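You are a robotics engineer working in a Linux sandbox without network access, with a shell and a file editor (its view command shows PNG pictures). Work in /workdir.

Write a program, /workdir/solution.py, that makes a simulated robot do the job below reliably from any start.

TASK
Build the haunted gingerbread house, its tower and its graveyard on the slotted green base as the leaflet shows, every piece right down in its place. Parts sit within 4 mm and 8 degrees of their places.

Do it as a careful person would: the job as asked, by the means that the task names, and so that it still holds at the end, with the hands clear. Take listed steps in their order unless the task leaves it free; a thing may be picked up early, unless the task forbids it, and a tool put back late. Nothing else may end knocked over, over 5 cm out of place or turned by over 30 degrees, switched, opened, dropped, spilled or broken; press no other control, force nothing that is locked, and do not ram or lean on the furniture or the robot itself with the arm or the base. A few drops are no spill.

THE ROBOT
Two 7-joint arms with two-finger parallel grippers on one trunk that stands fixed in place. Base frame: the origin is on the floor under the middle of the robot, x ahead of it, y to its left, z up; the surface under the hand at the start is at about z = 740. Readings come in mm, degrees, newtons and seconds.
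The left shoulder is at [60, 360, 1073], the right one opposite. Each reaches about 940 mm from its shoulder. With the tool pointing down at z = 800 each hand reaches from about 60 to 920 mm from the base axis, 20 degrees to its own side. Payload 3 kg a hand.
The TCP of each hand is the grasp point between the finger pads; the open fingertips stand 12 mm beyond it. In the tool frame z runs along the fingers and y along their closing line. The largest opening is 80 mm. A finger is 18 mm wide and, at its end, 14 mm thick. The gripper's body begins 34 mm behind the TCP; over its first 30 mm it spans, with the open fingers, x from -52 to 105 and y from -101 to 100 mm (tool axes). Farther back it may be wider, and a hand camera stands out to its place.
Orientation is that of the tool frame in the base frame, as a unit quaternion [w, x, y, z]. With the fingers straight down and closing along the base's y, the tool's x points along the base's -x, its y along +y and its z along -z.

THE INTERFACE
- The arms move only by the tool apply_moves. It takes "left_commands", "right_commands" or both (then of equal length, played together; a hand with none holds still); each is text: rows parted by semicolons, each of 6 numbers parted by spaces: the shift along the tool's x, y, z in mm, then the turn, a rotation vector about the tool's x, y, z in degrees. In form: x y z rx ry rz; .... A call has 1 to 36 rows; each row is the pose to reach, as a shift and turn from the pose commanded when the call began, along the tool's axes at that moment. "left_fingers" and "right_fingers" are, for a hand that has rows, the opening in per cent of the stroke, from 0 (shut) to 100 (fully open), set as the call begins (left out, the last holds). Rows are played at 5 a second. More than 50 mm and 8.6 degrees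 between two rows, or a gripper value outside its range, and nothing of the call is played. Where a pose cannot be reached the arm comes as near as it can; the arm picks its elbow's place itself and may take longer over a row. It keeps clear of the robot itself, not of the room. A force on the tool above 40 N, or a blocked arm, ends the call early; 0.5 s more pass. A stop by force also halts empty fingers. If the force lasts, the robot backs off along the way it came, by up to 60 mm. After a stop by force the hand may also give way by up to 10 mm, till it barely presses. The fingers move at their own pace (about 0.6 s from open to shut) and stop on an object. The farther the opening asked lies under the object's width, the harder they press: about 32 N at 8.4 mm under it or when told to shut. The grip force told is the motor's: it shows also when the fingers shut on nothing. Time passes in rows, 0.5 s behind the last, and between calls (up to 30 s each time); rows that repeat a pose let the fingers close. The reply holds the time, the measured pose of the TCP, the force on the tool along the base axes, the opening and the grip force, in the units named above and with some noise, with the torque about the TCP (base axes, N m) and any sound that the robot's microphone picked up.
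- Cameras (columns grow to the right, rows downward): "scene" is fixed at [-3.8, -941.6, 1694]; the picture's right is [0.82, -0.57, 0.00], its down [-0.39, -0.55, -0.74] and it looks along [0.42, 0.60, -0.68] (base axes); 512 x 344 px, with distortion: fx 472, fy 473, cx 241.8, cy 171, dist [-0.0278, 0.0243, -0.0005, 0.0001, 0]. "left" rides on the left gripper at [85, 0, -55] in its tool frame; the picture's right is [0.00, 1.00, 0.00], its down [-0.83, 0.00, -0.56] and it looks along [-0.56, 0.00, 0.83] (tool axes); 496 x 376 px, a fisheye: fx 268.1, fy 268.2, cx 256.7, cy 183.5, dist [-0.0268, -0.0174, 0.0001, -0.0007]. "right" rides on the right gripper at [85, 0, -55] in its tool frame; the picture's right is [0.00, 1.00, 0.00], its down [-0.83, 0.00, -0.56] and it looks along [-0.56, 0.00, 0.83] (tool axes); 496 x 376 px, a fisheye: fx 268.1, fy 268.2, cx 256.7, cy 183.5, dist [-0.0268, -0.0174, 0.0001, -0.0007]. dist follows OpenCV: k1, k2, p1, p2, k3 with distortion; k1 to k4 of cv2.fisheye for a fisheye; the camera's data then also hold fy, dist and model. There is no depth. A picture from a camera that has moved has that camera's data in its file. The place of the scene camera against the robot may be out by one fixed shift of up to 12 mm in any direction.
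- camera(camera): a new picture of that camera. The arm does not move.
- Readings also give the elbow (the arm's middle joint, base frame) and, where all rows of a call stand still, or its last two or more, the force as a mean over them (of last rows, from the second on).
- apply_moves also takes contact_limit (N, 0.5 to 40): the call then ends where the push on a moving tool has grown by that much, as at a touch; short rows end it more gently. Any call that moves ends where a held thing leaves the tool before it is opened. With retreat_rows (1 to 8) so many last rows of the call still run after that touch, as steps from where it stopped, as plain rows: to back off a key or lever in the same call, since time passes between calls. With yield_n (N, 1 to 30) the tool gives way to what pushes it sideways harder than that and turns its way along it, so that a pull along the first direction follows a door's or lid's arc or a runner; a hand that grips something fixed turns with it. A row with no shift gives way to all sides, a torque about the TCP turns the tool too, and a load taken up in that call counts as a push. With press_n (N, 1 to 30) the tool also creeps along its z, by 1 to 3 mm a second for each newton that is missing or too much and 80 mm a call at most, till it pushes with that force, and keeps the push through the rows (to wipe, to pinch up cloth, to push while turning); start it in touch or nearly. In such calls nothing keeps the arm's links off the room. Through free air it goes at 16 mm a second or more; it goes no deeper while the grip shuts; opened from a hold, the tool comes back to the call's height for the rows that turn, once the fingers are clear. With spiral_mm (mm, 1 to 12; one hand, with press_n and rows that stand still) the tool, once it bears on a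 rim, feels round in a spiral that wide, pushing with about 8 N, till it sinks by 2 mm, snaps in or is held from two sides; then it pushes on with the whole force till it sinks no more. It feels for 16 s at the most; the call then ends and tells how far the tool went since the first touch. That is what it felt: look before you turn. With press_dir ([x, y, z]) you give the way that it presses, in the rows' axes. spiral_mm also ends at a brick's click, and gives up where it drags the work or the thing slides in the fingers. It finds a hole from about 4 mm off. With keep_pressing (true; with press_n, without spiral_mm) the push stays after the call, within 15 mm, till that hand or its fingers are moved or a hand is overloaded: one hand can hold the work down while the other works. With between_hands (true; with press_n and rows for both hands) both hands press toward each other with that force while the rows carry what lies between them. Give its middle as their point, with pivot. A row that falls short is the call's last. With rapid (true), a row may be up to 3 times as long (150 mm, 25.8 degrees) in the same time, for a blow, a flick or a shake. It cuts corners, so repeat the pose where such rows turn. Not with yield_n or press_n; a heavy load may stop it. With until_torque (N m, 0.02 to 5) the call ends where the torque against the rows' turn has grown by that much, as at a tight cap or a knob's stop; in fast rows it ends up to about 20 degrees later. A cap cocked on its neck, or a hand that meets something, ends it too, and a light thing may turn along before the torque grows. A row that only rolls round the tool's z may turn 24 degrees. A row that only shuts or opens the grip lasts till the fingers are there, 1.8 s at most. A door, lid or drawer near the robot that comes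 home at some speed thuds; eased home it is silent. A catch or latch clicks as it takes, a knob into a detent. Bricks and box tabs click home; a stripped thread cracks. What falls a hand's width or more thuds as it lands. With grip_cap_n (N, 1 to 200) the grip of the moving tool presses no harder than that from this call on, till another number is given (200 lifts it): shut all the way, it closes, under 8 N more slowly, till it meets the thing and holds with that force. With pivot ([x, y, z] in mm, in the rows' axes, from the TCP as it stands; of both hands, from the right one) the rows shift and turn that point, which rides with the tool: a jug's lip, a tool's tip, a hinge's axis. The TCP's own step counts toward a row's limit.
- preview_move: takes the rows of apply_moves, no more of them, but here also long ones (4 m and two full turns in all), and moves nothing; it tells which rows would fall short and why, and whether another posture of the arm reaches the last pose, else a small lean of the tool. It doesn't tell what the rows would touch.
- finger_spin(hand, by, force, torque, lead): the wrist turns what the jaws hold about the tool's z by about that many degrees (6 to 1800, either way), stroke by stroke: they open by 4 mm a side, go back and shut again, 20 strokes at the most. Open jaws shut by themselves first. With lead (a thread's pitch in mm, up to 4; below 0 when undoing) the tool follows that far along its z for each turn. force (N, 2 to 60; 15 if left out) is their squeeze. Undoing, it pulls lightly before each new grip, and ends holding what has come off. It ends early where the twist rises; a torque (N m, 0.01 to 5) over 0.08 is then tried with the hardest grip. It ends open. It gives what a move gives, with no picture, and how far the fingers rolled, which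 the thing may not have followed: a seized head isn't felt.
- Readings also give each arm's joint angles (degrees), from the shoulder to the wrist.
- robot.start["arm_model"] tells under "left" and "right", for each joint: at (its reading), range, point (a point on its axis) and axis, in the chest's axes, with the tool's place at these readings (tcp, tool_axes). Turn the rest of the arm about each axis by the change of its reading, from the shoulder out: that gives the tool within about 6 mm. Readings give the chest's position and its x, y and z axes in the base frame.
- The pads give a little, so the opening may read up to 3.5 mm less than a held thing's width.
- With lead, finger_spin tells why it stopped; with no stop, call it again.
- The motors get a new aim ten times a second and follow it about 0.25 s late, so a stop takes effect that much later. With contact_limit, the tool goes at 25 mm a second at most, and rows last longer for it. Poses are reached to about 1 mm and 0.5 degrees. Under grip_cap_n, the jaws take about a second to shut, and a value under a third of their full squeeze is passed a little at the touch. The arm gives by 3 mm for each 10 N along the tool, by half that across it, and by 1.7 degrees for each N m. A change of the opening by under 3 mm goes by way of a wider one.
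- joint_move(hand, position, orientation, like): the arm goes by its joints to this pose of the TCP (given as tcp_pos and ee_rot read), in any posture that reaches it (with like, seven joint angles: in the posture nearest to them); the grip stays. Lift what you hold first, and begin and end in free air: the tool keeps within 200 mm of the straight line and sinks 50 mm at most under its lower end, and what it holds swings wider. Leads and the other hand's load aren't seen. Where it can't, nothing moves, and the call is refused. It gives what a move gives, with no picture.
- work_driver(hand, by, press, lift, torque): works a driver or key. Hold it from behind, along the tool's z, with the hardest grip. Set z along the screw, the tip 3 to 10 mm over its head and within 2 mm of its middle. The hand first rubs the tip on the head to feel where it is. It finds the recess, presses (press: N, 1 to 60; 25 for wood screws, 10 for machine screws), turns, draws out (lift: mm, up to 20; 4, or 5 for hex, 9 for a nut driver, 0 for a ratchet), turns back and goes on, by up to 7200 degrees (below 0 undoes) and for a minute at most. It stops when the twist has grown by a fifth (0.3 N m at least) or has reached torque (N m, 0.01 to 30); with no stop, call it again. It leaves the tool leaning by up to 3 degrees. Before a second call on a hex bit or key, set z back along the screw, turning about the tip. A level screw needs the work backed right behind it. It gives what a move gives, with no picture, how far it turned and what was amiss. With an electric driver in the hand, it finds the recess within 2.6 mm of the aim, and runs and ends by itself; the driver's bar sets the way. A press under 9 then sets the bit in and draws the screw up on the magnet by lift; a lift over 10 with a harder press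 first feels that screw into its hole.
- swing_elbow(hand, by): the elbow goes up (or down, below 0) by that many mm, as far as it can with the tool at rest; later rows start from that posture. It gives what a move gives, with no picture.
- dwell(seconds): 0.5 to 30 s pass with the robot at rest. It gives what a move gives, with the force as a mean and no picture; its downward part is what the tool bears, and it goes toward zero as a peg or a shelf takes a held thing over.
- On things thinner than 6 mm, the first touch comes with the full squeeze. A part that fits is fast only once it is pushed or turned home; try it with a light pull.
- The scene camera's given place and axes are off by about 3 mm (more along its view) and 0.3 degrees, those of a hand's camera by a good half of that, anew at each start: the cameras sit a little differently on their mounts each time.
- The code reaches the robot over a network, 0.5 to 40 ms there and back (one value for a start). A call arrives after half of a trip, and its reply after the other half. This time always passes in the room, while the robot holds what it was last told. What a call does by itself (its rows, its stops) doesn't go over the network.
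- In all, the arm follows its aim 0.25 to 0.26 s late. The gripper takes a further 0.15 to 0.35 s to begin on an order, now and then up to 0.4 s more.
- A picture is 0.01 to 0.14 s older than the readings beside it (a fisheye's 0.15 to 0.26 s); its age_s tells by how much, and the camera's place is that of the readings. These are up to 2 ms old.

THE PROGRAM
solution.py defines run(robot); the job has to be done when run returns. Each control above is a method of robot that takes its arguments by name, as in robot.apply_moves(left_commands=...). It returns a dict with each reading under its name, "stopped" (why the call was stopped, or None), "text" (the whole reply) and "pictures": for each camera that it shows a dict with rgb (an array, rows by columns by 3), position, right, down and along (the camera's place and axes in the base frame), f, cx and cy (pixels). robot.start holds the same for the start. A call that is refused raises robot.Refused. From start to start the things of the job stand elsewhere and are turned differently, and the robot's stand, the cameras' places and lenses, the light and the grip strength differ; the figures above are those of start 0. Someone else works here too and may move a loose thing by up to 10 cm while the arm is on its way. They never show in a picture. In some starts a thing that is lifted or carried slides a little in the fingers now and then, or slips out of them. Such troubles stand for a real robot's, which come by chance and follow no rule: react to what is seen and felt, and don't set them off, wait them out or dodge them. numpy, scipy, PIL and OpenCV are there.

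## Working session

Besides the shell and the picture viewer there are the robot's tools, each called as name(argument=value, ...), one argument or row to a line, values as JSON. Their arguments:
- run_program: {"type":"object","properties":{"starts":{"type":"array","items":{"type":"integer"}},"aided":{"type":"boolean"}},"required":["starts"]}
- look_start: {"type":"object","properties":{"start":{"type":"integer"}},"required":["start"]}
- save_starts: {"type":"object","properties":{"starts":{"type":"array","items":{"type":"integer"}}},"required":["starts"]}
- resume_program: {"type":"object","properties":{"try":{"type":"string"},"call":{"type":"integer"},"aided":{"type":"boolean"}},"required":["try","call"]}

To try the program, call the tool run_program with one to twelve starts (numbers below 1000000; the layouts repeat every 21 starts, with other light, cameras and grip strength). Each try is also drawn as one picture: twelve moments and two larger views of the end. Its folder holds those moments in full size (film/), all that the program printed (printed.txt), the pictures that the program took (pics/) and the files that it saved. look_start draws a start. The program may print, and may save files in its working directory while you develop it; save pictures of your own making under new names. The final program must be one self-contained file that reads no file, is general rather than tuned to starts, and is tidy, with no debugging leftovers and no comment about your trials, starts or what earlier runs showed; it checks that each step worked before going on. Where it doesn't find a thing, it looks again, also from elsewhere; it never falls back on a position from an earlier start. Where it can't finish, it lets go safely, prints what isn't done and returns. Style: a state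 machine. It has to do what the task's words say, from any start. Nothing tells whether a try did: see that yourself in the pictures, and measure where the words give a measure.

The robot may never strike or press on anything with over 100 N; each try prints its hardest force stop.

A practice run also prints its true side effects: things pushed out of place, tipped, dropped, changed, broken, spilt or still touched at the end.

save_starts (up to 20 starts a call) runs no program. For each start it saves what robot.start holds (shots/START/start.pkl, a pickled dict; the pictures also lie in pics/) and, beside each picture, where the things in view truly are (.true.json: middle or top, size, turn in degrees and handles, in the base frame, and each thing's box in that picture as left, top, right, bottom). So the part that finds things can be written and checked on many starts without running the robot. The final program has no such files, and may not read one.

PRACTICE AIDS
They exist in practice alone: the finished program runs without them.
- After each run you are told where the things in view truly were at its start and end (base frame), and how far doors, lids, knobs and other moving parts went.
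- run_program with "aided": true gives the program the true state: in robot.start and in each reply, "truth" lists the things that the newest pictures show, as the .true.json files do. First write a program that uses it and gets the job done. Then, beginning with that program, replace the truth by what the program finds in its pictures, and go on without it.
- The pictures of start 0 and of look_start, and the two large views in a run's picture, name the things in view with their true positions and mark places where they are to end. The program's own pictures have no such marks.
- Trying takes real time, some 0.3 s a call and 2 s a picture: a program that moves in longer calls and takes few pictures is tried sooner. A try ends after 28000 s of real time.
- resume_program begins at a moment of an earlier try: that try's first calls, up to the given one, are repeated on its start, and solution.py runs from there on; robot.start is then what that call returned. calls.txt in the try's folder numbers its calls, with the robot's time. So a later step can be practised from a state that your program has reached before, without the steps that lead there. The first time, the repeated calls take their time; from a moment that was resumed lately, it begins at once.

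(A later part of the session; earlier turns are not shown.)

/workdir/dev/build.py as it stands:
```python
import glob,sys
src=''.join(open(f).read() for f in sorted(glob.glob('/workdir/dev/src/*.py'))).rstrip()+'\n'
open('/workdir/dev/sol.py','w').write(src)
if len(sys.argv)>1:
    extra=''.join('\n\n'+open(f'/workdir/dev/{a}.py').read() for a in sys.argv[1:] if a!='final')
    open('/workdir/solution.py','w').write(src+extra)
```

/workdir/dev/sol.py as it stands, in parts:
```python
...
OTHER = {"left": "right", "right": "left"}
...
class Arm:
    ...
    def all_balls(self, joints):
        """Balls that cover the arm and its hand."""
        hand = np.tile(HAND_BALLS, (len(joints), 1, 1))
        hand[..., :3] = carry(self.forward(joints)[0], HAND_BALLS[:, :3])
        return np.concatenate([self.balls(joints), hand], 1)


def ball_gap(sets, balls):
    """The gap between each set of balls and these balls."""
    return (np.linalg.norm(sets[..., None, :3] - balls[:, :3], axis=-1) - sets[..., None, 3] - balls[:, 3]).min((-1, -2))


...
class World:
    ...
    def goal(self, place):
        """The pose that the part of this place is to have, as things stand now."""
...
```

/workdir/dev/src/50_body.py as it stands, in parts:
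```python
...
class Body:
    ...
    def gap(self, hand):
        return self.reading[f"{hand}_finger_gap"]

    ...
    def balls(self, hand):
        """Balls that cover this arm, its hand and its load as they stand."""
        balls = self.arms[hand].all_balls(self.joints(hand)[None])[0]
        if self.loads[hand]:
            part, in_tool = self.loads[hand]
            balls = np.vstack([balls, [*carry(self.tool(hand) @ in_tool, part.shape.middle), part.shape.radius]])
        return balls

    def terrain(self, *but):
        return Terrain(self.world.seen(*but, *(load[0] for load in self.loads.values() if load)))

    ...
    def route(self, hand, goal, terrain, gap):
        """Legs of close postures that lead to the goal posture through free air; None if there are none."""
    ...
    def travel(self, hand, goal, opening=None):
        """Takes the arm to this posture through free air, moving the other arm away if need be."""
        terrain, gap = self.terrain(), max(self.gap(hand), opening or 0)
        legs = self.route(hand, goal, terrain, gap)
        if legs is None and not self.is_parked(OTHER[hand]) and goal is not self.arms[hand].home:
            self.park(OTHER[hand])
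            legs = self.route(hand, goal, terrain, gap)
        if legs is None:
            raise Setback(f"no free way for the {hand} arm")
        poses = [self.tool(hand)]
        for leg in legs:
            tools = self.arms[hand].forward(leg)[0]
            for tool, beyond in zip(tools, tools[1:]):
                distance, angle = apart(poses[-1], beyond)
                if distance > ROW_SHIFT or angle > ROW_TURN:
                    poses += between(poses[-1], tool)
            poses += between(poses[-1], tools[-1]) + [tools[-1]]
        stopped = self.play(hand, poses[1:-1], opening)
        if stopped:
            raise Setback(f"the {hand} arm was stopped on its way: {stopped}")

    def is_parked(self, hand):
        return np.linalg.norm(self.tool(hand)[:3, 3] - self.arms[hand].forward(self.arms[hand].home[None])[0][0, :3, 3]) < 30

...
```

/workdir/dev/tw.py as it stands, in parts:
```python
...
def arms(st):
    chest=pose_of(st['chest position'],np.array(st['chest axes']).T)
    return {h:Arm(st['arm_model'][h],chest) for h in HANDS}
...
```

run_program(
  starts=[42,43,44,45,46,47,48,49,50,51,52],
  aided=true,
)

```text
start 42: the program crashed; ended at 15 s after 10 calls; force stops 0; side effects: none; picture: runs/012_start42/film.png
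truly, at the start (base frame, mm): slotted garden base middle [630.0, -92.0, 760.0], turned -90.0 degrees; door gable middle [640.0, 123.0, 813.0], turned -90.0 degrees; window gable middle [730.0, 123.0, 813.0], turned -90.0 degrees; side wall middle [585.0, 123.0, 789.0], turned -90.0 degrees; side wall middle [640.0, 228.0, 789.0], turned -90.0 degrees; biscuit tree middle [730.0, 228.0, 805.0], turned -90.0 degrees; fence middle [530.0, 123.0, 775.0], turned -90.0 degrees; fence middle [585.0, 228.0, 775.0], turned -90.0 degrees; gravestone middle [518.0, -287.0, 778.0], turned -90.0 degrees; gravestone middle [518.0, -345.0, 778.0], turned -90.0 degrees; gravestone middle [518.0, -403.0, 778.0], turned -90.0 degrees; chocolate roof middle [752.0, -343.0, 788.0], turned -58.0 degrees; chimney middle [602.0, -516.0, 757.0], turned -123.0 degrees; wide tower drum middle [474.0, -88.0, 783.0], turned -145.0 degrees; slim tower drum middle [526.0, -528.0, 756.0], turned -1.0 degrees; spire middle [499.0, -231.0, 781.0], turned 82.0 degrees
truly, at the end (base frame, mm): slotted garden base middle [630.0, -92.0, 760.0], turned -90.0 degrees; door gable middle [640.0, 123.0, 813.0], turned -90.0 degrees; window gable middle [730.0, 123.0, 813.0], turned -90.0 degrees; side wall middle [585.0, 123.0, 789.0], turned -90.0 degrees; side wall middle [640.0, 228.0, 789.0], turned -90.0 degrees; biscuit tree middle [730.0, 228.0, 805.0], turned -90.0 degrees; fence middle [530.0, 123.0, 775.0], turned -90.0 degrees; fence middle [585.0, 228.0, 775.0], turned -90.0 degrees; gravestone middle [518.0, -287.0, 778.0], turned -90.0 degrees; gravestone middle [518.0, -345.0, 778.0], turned -90.0 degrees; gravestone middle [518.0, -403.0, 778.0], turned -90.0 degrees; chocolate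 roof middle [752.0, -343.0, 788.0], turned -58.0 degrees; chimney middle [602.0, -516.0, 757.0], turned -123.0 degrees; wide tower drum middle [474.0, -88.0, 783.0], turned -145.0 degrees; slim tower drum middle [526.0, -528.0, 756.0], turned -1.0 degrees; spire middle [499.0, -231.0, 781.0], turned 82.0 degrees
Traceback (most recent call last):
  File "solution.py", line 941, in run
    b.park(h)
    ~~~~~~^^^
  File "solution.py", line 928, in park
    self.travel(hand, self.arms[hand].home)
    ~~~~~~~~~~~^^^^^^^^^^^^^^^^^^^^^^^^^^^^
  File "solution.py", line 910, in travel
    raise Setback(f"no free way for the {hand} arm")
<run_path>.Setback: no free way for the left arm

start 43: the program ran to its end; ended at 36 s after 22 calls; force stops 0; side effects: none; picture: runs/012_start43/film.png
truly, at the start (base frame, mm): slotted garden base middle [580.0, 58.0, 760.0], turned -90.0 degrees; door gable middle [590.0, 273.0, 813.0], turned -90.0 degrees; window gable middle [680.0, 273.0, 813.0], turned -90.0 degrees; side wall middle [535.0, 273.0, 789.0], turned -90.0 degrees; side wall middle [590.0, 378.0, 789.0], turned -90.0 degrees; biscuit tree middle [680.0, 378.0, 805.0], turned -90.0 degrees; fence middle [480.0, 273.0, 775.0], turned -90.0 degrees; fence middle [535.0, 378.0, 775.0], turned -90.0 degrees; gravestone middle [468.0, -137.0, 778.0], turned -90.0 degrees; gravestone middle [468.0, -195.0, 778.0], turned -90.0 degrees; gravestone middle [468.0, -253.0, 778.0], turned -90.0 degrees; chocolate roof middle [715.0, -279.0, 788.0], turned 114.0 degrees; chimney middle [442.0, -327.0, 769.0], turned -36.0 degrees; wide tower drum middle [536.0, -368.0, 760.0], turned -167.0 degrees; slim tower drum middle [650.0, -165.0, 777.0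], turned 95.0 degrees; spire middle [418.0, -132.0, 781.0], turned 53.0 degrees
truly, at the end (base frame, mm): slotted garden base middle [580.0, 58.0, 760.0], turned -90.0 degrees; door gable middle [590.0, 273.0, 813.0], turned -90.0 degrees; window gable middle [680.0, 273.0, 813.0], turned -90.0 degrees; side wall middle [535.0, 273.0, 789.0], turned -90.0 degrees; side wall middle [590.0, 378.0, 789.0], turned -90.0 degrees; biscuit tree middle [680.0, 378.0, 805.0], turned -90.0 degrees; fence middle [480.0, 273.0, 775.0], turned -90.0 degrees; fence middle [535.0, 378.0, 775.0], turned -90.0 degrees; gravestone middle [468.0, -137.0, 778.0], turned -90.0 degrees; gravestone middle [468.0, -195.0, 778.0], turned -90.0 degrees; gravestone middle [468.0, -253.0, 778.0], turned -90.0 degrees; chocolate roof middle [715.0, -279.0, 788.0], turned 114.0 degrees; chimney middle [442.0, -327.0, 769.0], turned -36.0 degrees; wide tower drum middle [536.0, -368.0, 760.0], turned -167.0 degrees; slim tower drum middle [650.0, -165.0, 777.0], turned 95.0 degrees; spire middle [418.0, -132.0, 781.0], turned 53.0 degrees
total 44

start 44: the program ran to its end; ended at 34 s after 22 calls; force stops 0; side effects: none; picture: runs/012_start44/film.png
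truly, at the start (base frame, mm): slotted garden base middle [630.0, -42.0, 760.0], turned -90.0 degrees; door gable middle [640.0, 173.0, 813.0], turned -90.0 degrees; window gable middle [730.0, 173.0, 813.0], turned -90.0 degrees; side wall middle [585.0, 173.0, 789.0], turned -90.0 degrees; side wall middle [640.0, 278.0, 789.0], turned -90.0 degrees; biscuit tree middle [730.0, 278.0, 805.0], turned -90.0 degrees; fence middle [530.0, 173.0, 775.0], turned -90.0 degrees; fence middle [585.0, 278.0, 775.0], turned -90.0 degrees; gravestone middle [518.0, -237.0, 778.0], turned -90.0 degrees; gravestone middle [518.0, -295.0, 778.0], turned -90.0 degrees; gravestone middle [518.0, -353.0, 778.0], turned -90.0 degrees; chocolate roof middle [790.0, -348.0, 788.0], turned -97.0 degrees; chimney middle [779.0, -211.0, 769.0], turned -140.0 degrees; wide tower drum middle [479.0, -64.0, 783.0], turned 141.0 degrees; slim tower drum middle [720.0, -497.0, 756.0], turned -165.0 degrees; spire middle [767.0, -115.0, 781.0], turned 62.0 degrees
truly, at the end (base frame, mm): slotted garden base middle [630.0, -42.0, 760.0], turned -90.0 degrees; door gable middle [640.0, 173.0, 813.0], turned -90.0 degrees; window gable middle [730.0, 173.0, 813.0], turned -90.0 degrees; side wall middle [585.0, 173.0, 789.0], turned -90.0 degrees; side wall middle [640.0, 278.0, 789.0], turned -90.0 degrees; biscuit tree middle [730.0, 278.0, 805.0], turned -90.0 degrees; fence middle [530.0, 173.0, 775.0], turned -90.0 degrees; fence middle [585.0, 278.0, 775.0], turned -90.0 degrees; gravestone middle [518.0, -237.0, 778.0], turned -90.0 degrees; gravestone middle [518.0, -295.0, 778.0], turned -90.0 degrees; gravestone middle [518.0, -353.0, 778.0], turned -90.0 degrees; chocolate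 roof middle [790.0, -348.0, 788.0], turned -97.0 degrees; chimney middle [779.0, -211.0, 769.0], turned -140.0 degrees; wide tower drum middle [479.0, -64.0, 783.0], turned 141.0 degrees; slim tower drum middle [720.0, -497.0, 756.0], turned -165.0 degrees; spire middle [767.0, -115.0, 781.0], turned 62.0 degrees
total 45

start 45: the program ran to its end; ended at 31 s after 20 calls; force stops 0; side effects: none; picture: runs/012_start45/film.png
truly, at the start (base frame, mm): slotted garden base middle [800.0, -47.0, 760.0], turned 3.0 degrees; door gable middle [790.0, 123.0, 813.0], turned -90.0 degrees; window gable middle [880.0, 123.0, 813.0], turned -90.0 degrees; side wall middle [735.0, 123.0, 789.0], turned -90.0 degrees; side wall middle [790.0, 228.0, 789.0], turned -90.0 degrees; biscuit tree middle [880.0, 228.0, 805.0], turned -90.0 degrees; fence middle [680.0, 123.0, 775.0], turned -90.0 degrees; fence middle [735.0, 228.0, 775.0], turned -90.0 degrees; gravestone middle [668.0, -287.0, 778.0], turned -90.0 degrees; gravestone middle [668.0, -345.0, 778.0], turned -90.0 degrees; gravestone middle [668.0, -403.0, 778.0], turned -90.0 degrees; chocolate roof middle [816.0, -518.0, 783.0], turned 97.0 degrees; chimney middle [769.0, -210.0, 769.0], turned -126.0 degrees; wide tower drum middle [940.0, -236.0, 783.0], turned 133.0 degrees; slim tower drum middle [715.0, -522.0, 756.0], turned -180.0 degrees; spire middle [854.0, -247.0, 781.0], turned 153.0 degrees
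truly, at the end (base frame, mm): slotted garden base middle [800.0, -47.0, 760.0], turned 3.0 degrees; door gable middle [790.0, 123.0, 813.0], turned -90.0 degrees; window gable middle [880.0, 123.0, 813.0], turned -90.0 degrees; side wall middle [735.0, 123.0, 789.0], turned -90.0 degrees; side wall middle [790.0, 228.0, 789.0], turned -90.0 degrees; biscuit tree middle [880.0, 228.0, 805.0], turned -90.0 degrees; fence middle [680.0, 123.0, 775.0], turned -90.0 degrees; fence middle [735.0, 228.0, 775.0], turned -90.0 degrees; gravestone middle [668.0, -287.0, 778.0], turned -90.0 degrees; gravestone middle [668.0, -345.0, 778.0], turned -90.0 degrees; gravestone middle [668.0, -403.0, 778.0], turned -90.0 degrees; chocolate roof middle [816.0, -518.0, 783.0], turned 97.0 degrees; chimney middle [769.0, -210.0, 769.0], turned -126.0 degrees; wide tower drum middle [940.0, -236.0, 783.0], turned 133.0 degrees; slim tower drum middle [715.0, -522.0, 756.0], turned -180.0 degrees; spire middle [854.0, -247.0, 781.0], turned 153.0 degrees
skip left -40
total 40

start 46: the program ran to its end; ended at 31 s after 20 calls; force stops 0; side effects: none; picture: runs/012_start46/film.png
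truly, at the start (base frame, mm): slotted garden base middle [730.0, -42.0, 760.0], turned -90.0 degrees; door gable middle [740.0, 173.0, 813.0], turned -90.0 degrees; window gable middle [830.0, 173.0, 813.0], turned -90.0 degrees; side wall middle [685.0, 173.0, 789.0], turned -90.0 degrees; side wall middle [740.0, 278.0, 789.0], turned -90.0 degrees; biscuit tree middle [830.0, 278.0, 805.0], turned -90.0 degrees; fence middle [630.0, 173.0, 775.0], turned -90.0 degrees; fence middle [685.0, 278.0, 775.0], turned -90.0 degrees; gravestone middle [618.0, -237.0, 778.0], turned -90.0 degrees; gravestone middle [618.0, -295.0, 778.0], turned -90.0 degrees; gravestone middle [618.0, -353.0, 778.0], turned -90.0 degrees; chocolate roof middle [900.0, -339.0, 783.0], turned 28.0 degrees; chimney middle [692.0, -428.0, 769.0], turned -126.0 degrees; wide tower drum middle [583.0, -161.0, 783.0], turned 174.0 degrees; slim tower drum middle [570.0, -324.0, 777.0], turned -92.0 degrees; spire middle [884.0, -98.0, 781.0], turned -24.0 degrees
truly, at the end (base frame, mm): slotted garden base middle [730.0, -42.0, 760.0], turned -90.0 degrees; door gable middle [740.0, 173.0, 813.0], turned -90.0 degrees; window gable middle [830.0, 173.0, 813.0], turned -90.0 degrees; side wall middle [685.0, 173.0, 789.0], turned -90.0 degrees; side wall middle [740.0, 278.0, 789.0], turned -90.0 degrees; biscuit tree middle [830.0, 278.0, 805.0], turned -90.0 degrees; fence middle [630.0, 173.0, 775.0], turned -90.0 degrees; fence middle [685.0, 278.0, 775.0], turned -90.0 degrees; gravestone middle [618.0, -237.0, 778.0], turned -90.0 degrees; gravestone middle [618.0, -295.0, 778.0], turned -90.0 degrees; gravestone middle [618.0, -353.0, 778.0], turned -90.0 degrees; chocolate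 roof middle [900.0, -339.0, 783.0], turned 28.0 degrees; chimney middle [692.0, -428.0, 769.0], turned -126.0 degrees; wide tower drum middle [583.0, -161.0, 783.0], turned 174.0 degrees; slim tower drum middle [570.0, -324.0, 777.0], turned -92.0 degrees; spire middle [884.0, -98.0, 781.0], turned -24.0 degrees
skip left -40
total 34

start 47: the program ran to its end; ended at 36 s after 22 calls; force stops 0; side effects: none; picture: runs/012_start47/film.png
truly, at the start (base frame, mm): slotted garden base middle [630.0, 58.0, 760.0], turned -90.0 degrees; door gable middle [640.0, 273.0, 813.0], turned -90.0 degrees; window gable middle [730.0, 273.0, 813.0], turned -90.0 degrees; side wall middle [585.0, 273.0, 789.0], turned -90.0 degrees; side wall middle [640.0, 378.0, 789.0], turned -90.0 degrees; biscuit tree middle [730.0, 378.0, 805.0], turned -90.0 degrees; fence middle [530.0, 273.0, 775.0], turned -90.0 degrees; fence middle [585.0, 378.0, 775.0], turned -90.0 degrees; gravestone middle [518.0, -137.0, 778.0], turned -90.0 degrees; gravestone middle [518.0, -195.0, 778.0], turned -90.0 degrees; gravestone middle [518.0, -253.0, 778.0], turned -90.0 degrees; chocolate roof middle [757.0, -186.0, 783.0], turned 180.0 degrees; chimney middle [513.0, -354.0, 757.0], turned -50.0 degrees; wide tower drum middle [496.0, 41.0, 783.0], turned -131.0 degrees; slim tower drum middle [763.0, 34.0, 777.0], turned 13.0 degrees; spire middle [692.0, -357.0, 767.0], turned -51.0 degrees
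truly, at the end (base frame, mm): slotted garden base middle [630.0, 58.0, 760.0], turned -90.0 degrees; door gable middle [640.0, 273.0, 813.0], turned -90.0 degrees; window gable middle [730.0, 273.0, 813.0], turned -90.0 degrees; side wall middle [585.0, 273.0, 789.0], turned -90.0 degrees; side wall middle [640.0, 378.0, 789.0], turned -90.0 degrees; biscuit tree middle [730.0, 378.0, 805.0], turned -90.0 degrees; fence middle [530.0, 273.0, 775.0], turned -90.0 degrees; fence middle [585.0, 378.0, 775.0], turned -90.0 degrees; gravestone middle [518.0, -137.0, 778.0], turned -90.0 degrees; gravestone middle [518.0, -195.0, 778.0], turned -90.0 degrees; gravestone middle [518.0, -253.0, 778.0], turned -90.0 degrees; chocolate roof middle [757.0, -186.0, 783.0], turned 180.0 degrees; chimney middle [513.0, -354.0, 757.0], turned -50.0 degrees; wide tower drum middle [496.0, 41.0, 783.0], turned -131.0 degrees; slim tower drum middle [763.0, 34.0, 777.0], turned 13.0 degrees; spire middle [692.0, -357.0, 767.0], turned -51.0 degrees
total 38

start 48: the program ran to its end; ended at 34 s after 22 calls; force stops 0; side effects: none; picture: runs/012_start48/film.png
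truly, at the start (base frame, mm): slotted garden base middle [630.0, 108.0, 760.0], turned -90.0 degrees; door gable middle [640.0, 323.0, 813.0], turned -90.0 degrees; window gable middle [730.0, 323.0, 813.0], turned -90.0 degrees; side wall middle [585.0, 323.0, 789.0], turned -90.0 degrees; side wall middle [640.0, 428.0, 789.0], turned -90.0 degrees; biscuit tree middle [730.0, 428.0, 805.0], turned -90.0 degrees; fence middle [530.0, 323.0, 775.0], turned -90.0 degrees; fence middle [585.0, 428.0, 775.0], turned -90.0 degrees; gravestone middle [518.0, -87.0, 778.0], turned -90.0 degrees; gravestone middle [518.0, -145.0, 778.0], turned -90.0 degrees; gravestone middle [518.0, -203.0, 778.0], turned -90.0 degrees; chocolate roof middle [805.0, -215.0, 787.0], turned -118.0 degrees; chimney middle [769.0, -46.0, 769.0], turned -113.0 degrees; wide tower drum middle [497.0, -12.0, 783.0], turned 30.0 degrees; slim tower drum middle [764.0, 12.0, 777.0], turned -56.0 degrees; spire middle [692.0, -144.0, 779.0], turned 136.0 degrees
truly, at the end (base frame, mm): slotted garden base middle [630.0, 108.0, 760.0], turned -90.0 degrees; door gable middle [640.0, 323.0, 813.0], turned -90.0 degrees; window gable middle [730.0, 323.0, 813.0], turned -90.0 degrees; side wall middle [585.0, 323.0, 789.0], turned -90.0 degrees; side wall middle [640.0, 428.0, 789.0], turned -90.0 degrees; biscuit tree middle [730.0, 428.0, 805.0], turned -90.0 degrees; fence middle [530.0, 323.0, 775.0], turned -90.0 degrees; fence middle [585.0, 428.0, 775.0], turned -90.0 degrees; gravestone middle [518.0, -87.0, 778.0], turned -90.0 degrees; gravestone middle [518.0, -145.0, 778.0], turned -90.0 degrees; gravestone middle [518.0, -203.0, 778.0], turned -90.0 degrees; chocolate roof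 middle [805.0, -215.0, 787.0], turned -118.0 degrees; chimney middle [769.0, -46.0, 769.0], turned -113.0 degrees; wide tower drum middle [497.0, -12.0, 783.0], turned 30.0 degrees; slim tower drum middle [764.0, 12.0, 777.0], turned -56.0 degrees; spire middle [692.0, -144.0, 779.0], turned 136.0 degrees
total 43

start 49: the program ran to its end; ended at 37 s after 22 calls; force stops 0; side effects: none; picture: runs/012_start49/film.png
truly, at the start (base frame, mm): slotted garden base middle [630.0, 58.0, 760.0], turned -90.0 degrees; door gable middle [640.0, 273.0, 813.0], turned -90.0 degrees; window gable middle [730.0, 273.0, 813.0], turned -90.0 degrees; side wall middle [585.0, 273.0, 789.0], turned -90.0 degrees; side wall middle [640.0, 378.0, 789.0], turned -90.0 degrees; biscuit tree middle [730.0, 378.0, 805.0], turned -90.0 degrees; fence middle [530.0, 273.0, 775.0], turned -90.0 degrees; fence middle [585.0, 378.0, 775.0], turned -90.0 degrees; gravestone middle [518.0, -137.0, 778.0], turned -90.0 degrees; gravestone middle [518.0, -195.0, 778.0], turned -90.0 degrees; gravestone middle [518.0, -253.0, 778.0], turned -90.0 degrees; chocolate roof middle [786.0, -127.0, 788.0], turned -95.0 degrees; chimney middle [473.0, -89.0, 769.0], turned 151.0 degrees; wide tower drum middle [499.0, -331.0, 783.0], turned -47.0 degrees; slim tower drum middle [696.0, -273.0, 777.0], turned -176.0 degrees; spire middle [790.0, -278.0, 781.0], turned 33.0 degrees
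truly, at the end (base frame, mm): slotted garden base middle [630.0, 58.0, 760.0], turned -90.0 degrees; door gable middle [640.0, 273.0, 813.0], turned -90.0 degrees; window gable middle [730.0, 273.0, 813.0], turned -90.0 degrees; side wall middle [585.0, 273.0, 789.0], turned -90.0 degrees; side wall middle [640.0, 378.0, 789.0], turned -90.0 degrees; biscuit tree middle [730.0, 378.0, 805.0], turned -90.0 degrees; fence middle [530.0, 273.0, 775.0], turned -90.0 degrees; fence middle [585.0, 378.0, 775.0], turned -90.0 degrees; gravestone middle [518.0, -137.0, 778.0], turned -90.0 degrees; gravestone middle [518.0, -195.0, 778.0], turned -90.0 degrees; gravestone middle [518.0, -253.0, 778.0], turned -90.0 degrees; chocolate roof middle [786.0, -127.0, 788.0], turned -95.0 degrees; chimney middle [473.0, -89.0, 769.0], turned 151.0 degrees; wide tower drum middle [499.0, -331.0, 783.0], turned -47.0 degrees; slim tower drum middle [696.0, -273.0, 777.0], turned -176.0 degrees; spire middle [790.0, -278.0, 781.0], turned 33.0 degrees
total 38

start 50: the program ran to its end; ended at 34 s after 22 calls; force stops 0; side effects: none; picture: runs/012_start50/film.png
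truly, at the start (base frame, mm): slotted garden base middle [680.0, 8.0, 760.0], turned -90.0 degrees; door gable middle [690.0, 223.0, 813.0], turned -90.0 degrees; window gable middle [780.0, 223.0, 813.0], turned -90.0 degrees; side wall middle [635.0, 223.0, 789.0], turned -90.0 degrees; side wall middle [690.0, 328.0, 789.0], turned -90.0 degrees; biscuit tree middle [780.0, 328.0, 805.0], turned -90.0 degrees; fence middle [580.0, 223.0, 775.0], turned -90.0 degrees; fence middle [635.0, 328.0, 775.0], turned -90.0 degrees; gravestone middle [568.0, -187.0, 778.0], turned -90.0 degrees; gravestone middle [568.0, -245.0, 778.0], turned -90.0 degrees; gravestone middle [568.0, -303.0, 778.0], turned -90.0 degrees; chocolate roof middle [820.0, -289.0, 783.0], turned 8.0 degrees; chimney middle [532.0, -203.0, 769.0], turned 175.0 degrees; wide tower drum middle [654.0, -404.0, 771.0], turned -165.0 degrees; slim tower drum middle [828.0, -44.0, 777.0], turned -88.0 degrees; spire middle [735.0, -195.0, 781.0], turned 9.0 degrees
truly, at the end (base frame, mm): slotted garden base middle [680.0, 8.0, 760.0], turned -90.0 degrees; door gable middle [690.0, 223.0, 813.0], turned -90.0 degrees; window gable middle [780.0, 223.0, 813.0], turned -90.0 degrees; side wall middle [635.0, 223.0, 789.0], turned -90.0 degrees; side wall middle [690.0, 328.0, 789.0], turned -90.0 degrees; biscuit tree middle [780.0, 328.0, 805.0], turned -90.0 degrees; fence middle [580.0, 223.0, 775.0], turned -90.0 degrees; fence middle [635.0, 328.0, 775.0], turned -90.0 degrees; gravestone middle [568.0, -187.0, 778.0], turned -90.0 degrees; gravestone middle [568.0, -245.0, 778.0], turned -90.0 degrees; gravestone middle [568.0, -303.0, 778.0], turned -90.0 degrees; chocolate roof middle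 [820.0, -289.0, 783.0], turned 8.0 degrees; chimney middle [532.0, -203.0, 769.0], turned 175.0 degrees; wide tower drum middle [654.0, -404.0, 771.0], turned -165.0 degrees; slim tower drum middle [828.0, -44.0, 777.0], turned -88.0 degrees; spire middle [735.0, -195.0, 781.0], turned 9.0 degrees
total 42

start 51: the program ran to its end; ended at 30 s after 20 calls; force stops 0; side effects: none; picture: runs/012_start51/film.png
truly, at the start (base frame, mm): slotted garden base middle [730.0, -42.0, 760.0], turned -90.0 degrees; door gable middle [740.0, 173.0, 813.0], turned -90.0 degrees; window gable middle [830.0, 173.0, 813.0], turned -90.0 degrees; side wall middle [685.0, 173.0, 789.0], turned -90.0 degrees; side wall middle [740.0, 278.0, 789.0], turned -90.0 degrees; biscuit tree middle [830.0, 278.0, 805.0], turned -90.0 degrees; fence middle [630.0, 173.0, 775.0], turned -90.0 degrees; fence middle [685.0, 278.0, 775.0], turned -90.0 degrees; gravestone middle [618.0, -237.0, 778.0], turned -90.0 degrees; gravestone middle [618.0, -295.0, 778.0], turned -90.0 degrees; gravestone middle [618.0, -353.0, 778.0], turned -90.0 degrees; chocolate roof middle [847.0, -301.0, 788.0], turned -96.0 degrees; chimney middle [735.0, -468.0, 757.0], turned 44.0 degrees; wide tower drum middle [863.0, 50.0, 783.0], turned 33.0 degrees; slim tower drum middle [601.0, -95.0, 777.0], turned -79.0 degrees; spire middle [571.0, -269.0, 781.0], turned -78.0 degrees
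truly, at the end (base frame, mm): slotted garden base middle [730.0, -42.0, 760.0], turned -90.0 degrees; door gable middle [740.0, 173.0, 813.0], turned -90.0 degrees; window gable middle [830.0, 173.0, 813.0], turned -90.0 degrees; side wall middle [685.0, 173.0, 789.0], turned -90.0 degrees; side wall middle [740.0, 278.0, 789.0], turned -90.0 degrees; biscuit tree middle [830.0, 278.0, 805.0], turned -90.0 degrees; fence middle [630.0, 173.0, 775.0], turned -90.0 degrees; fence middle [685.0, 278.0, 775.0], turned -90.0 degrees; gravestone middle [618.0, -237.0, 778.0], turned -90.0 degrees; gravestone middle [618.0, -295.0, 778.0], turned -90.0 degrees; gravestone middle [618.0, -353.0, 778.0], turned -90.0 degrees; chocolate roof middle [847.0, -301.0, 788.0], turned -96.0 degrees; chimney middle [735.0, -468.0, 757.0], turned 44.0 degrees; wide tower drum middle [863.0, 50.0, 783.0], turned 33.0 degrees; slim tower drum middle [601.0, -95.0, 777.0], turned -79.0 degrees; spire middle [571.0, -269.0, 781.0], turned -78.0 degrees
skip left -40
total 39

start 52: the program ran to its end; ended at 37 s after 22 calls; force stops 0; side effects: none; picture: runs/012_start52/film.png
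truly, at the start (base frame, mm): slotted garden base middle [580.0, 58.0, 760.0], turned -90.0 degrees; door gable middle [590.0, 273.0, 813.0], turned -90.0 degrees; window gable middle [680.0, 273.0, 813.0], turned -90.0 degrees; side wall middle [535.0, 273.0, 789.0], turned -90.0 degrees; side wall middle [590.0, 378.0, 789.0], turned -90.0 degrees; biscuit tree middle [680.0, 378.0, 805.0], turned -90.0 degrees; fence middle [480.0, 273.0, 775.0], turned -90.0 degrees; fence middle [535.0, 378.0, 775.0], turned -90.0 degrees; gravestone middle [468.0, -137.0, 778.0], turned -90.0 degrees; gravestone middle [468.0, -195.0, 778.0], turned -90.0 degrees; gravestone middle [468.0, -253.0, 778.0], turned -90.0 degrees; chocolate roof middle [678.0, -204.0, 788.0], turned -90.0 degrees; chimney middle [461.0, -361.0, 757.0], turned -168.0 degrees; wide tower drum middle [696.0, -317.0, 783.0], turned -166.0 degrees; slim tower drum middle [545.0, -365.0, 765.0], turned -157.0 degrees; spire middle [621.0, -355.0, 769.0], turned -25.0 degrees
truly, at the end (base frame, mm): slotted garden base middle [580.0, 58.0, 760.0], turned -90.0 degrees; door gable middle [590.0, 273.0, 813.0], turned -90.0 degrees; window gable middle [680.0, 273.0, 813.0], turned -90.0 degrees; side wall middle [535.0, 273.0, 789.0], turned -90.0 degrees; side wall middle [590.0, 378.0, 789.0], turned -90.0 degrees; biscuit tree middle [680.0, 378.0, 805.0], turned -90.0 degrees; fence middle [480.0, 273.0, 775.0], turned -90.0 degrees; fence middle [535.0, 378.0, 775.0], turned -90.0 degrees; gravestone middle [468.0, -137.0, 778.0], turned -90.0 degrees; gravestone middle [468.0, -195.0, 778.0], turned -90.0 degrees; gravestone middle [468.0, -253.0, 778.0], turned -90.0 degrees; chocolate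 roof middle [678.0, -204.0, 788.0], turned -90.0 degrees; chimney middle [461.0, -361.0, 757.0], turned -168.0 degrees; wide tower drum middle [696.0, -317.0, 783.0], turned -166.0 degrees; slim tower drum middle [545.0, -365.0, 765.0], turned -157.0 degrees; spire middle [621.0, -355.0, 769.0], turned -25.0 degrees
total 43
```

```bash
ls /workdir/runs
```

```text
002_start1
004_start0
005_start0
006_start21
007_start21
008_start21
009_start28
010_start19
011_start19
012_start42
012_start43
012_start44
012_start45
012_start46
012_start47
012_start48
012_start49
012_start50
012_start51
012_start52
```

```bash
cd /workdir && python - <<'E'
p='dev/src/50_body.py'; s=open(p).read()
s=s.replace('''        terrain, gap = self.terrain(), max(self.gap(hand), opening or 0)
        legs = self.route(hand, goal, terrain, gap)
        if legs is None and not self.is_parked(OTHER[hand]) and goal is not self.arms[hand].home:
''','''        terrain, gap = self.terrain(), max(self.gap(hand), opening or 0)
        crowded = ball_gap(self.arms[hand].all_balls(goal[None]), self.balls(OTHER[hand]))[0] < 20
        legs = None if crowded else self.route(hand, goal, terrain, gap)
        if legs is None and not self.is_parked(OTHER[hand]) and goal is not self.arms[hand].home:
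''')
open(p,'w').write(s)
E
python dev/build.py x2
```

```text
(no output)
```

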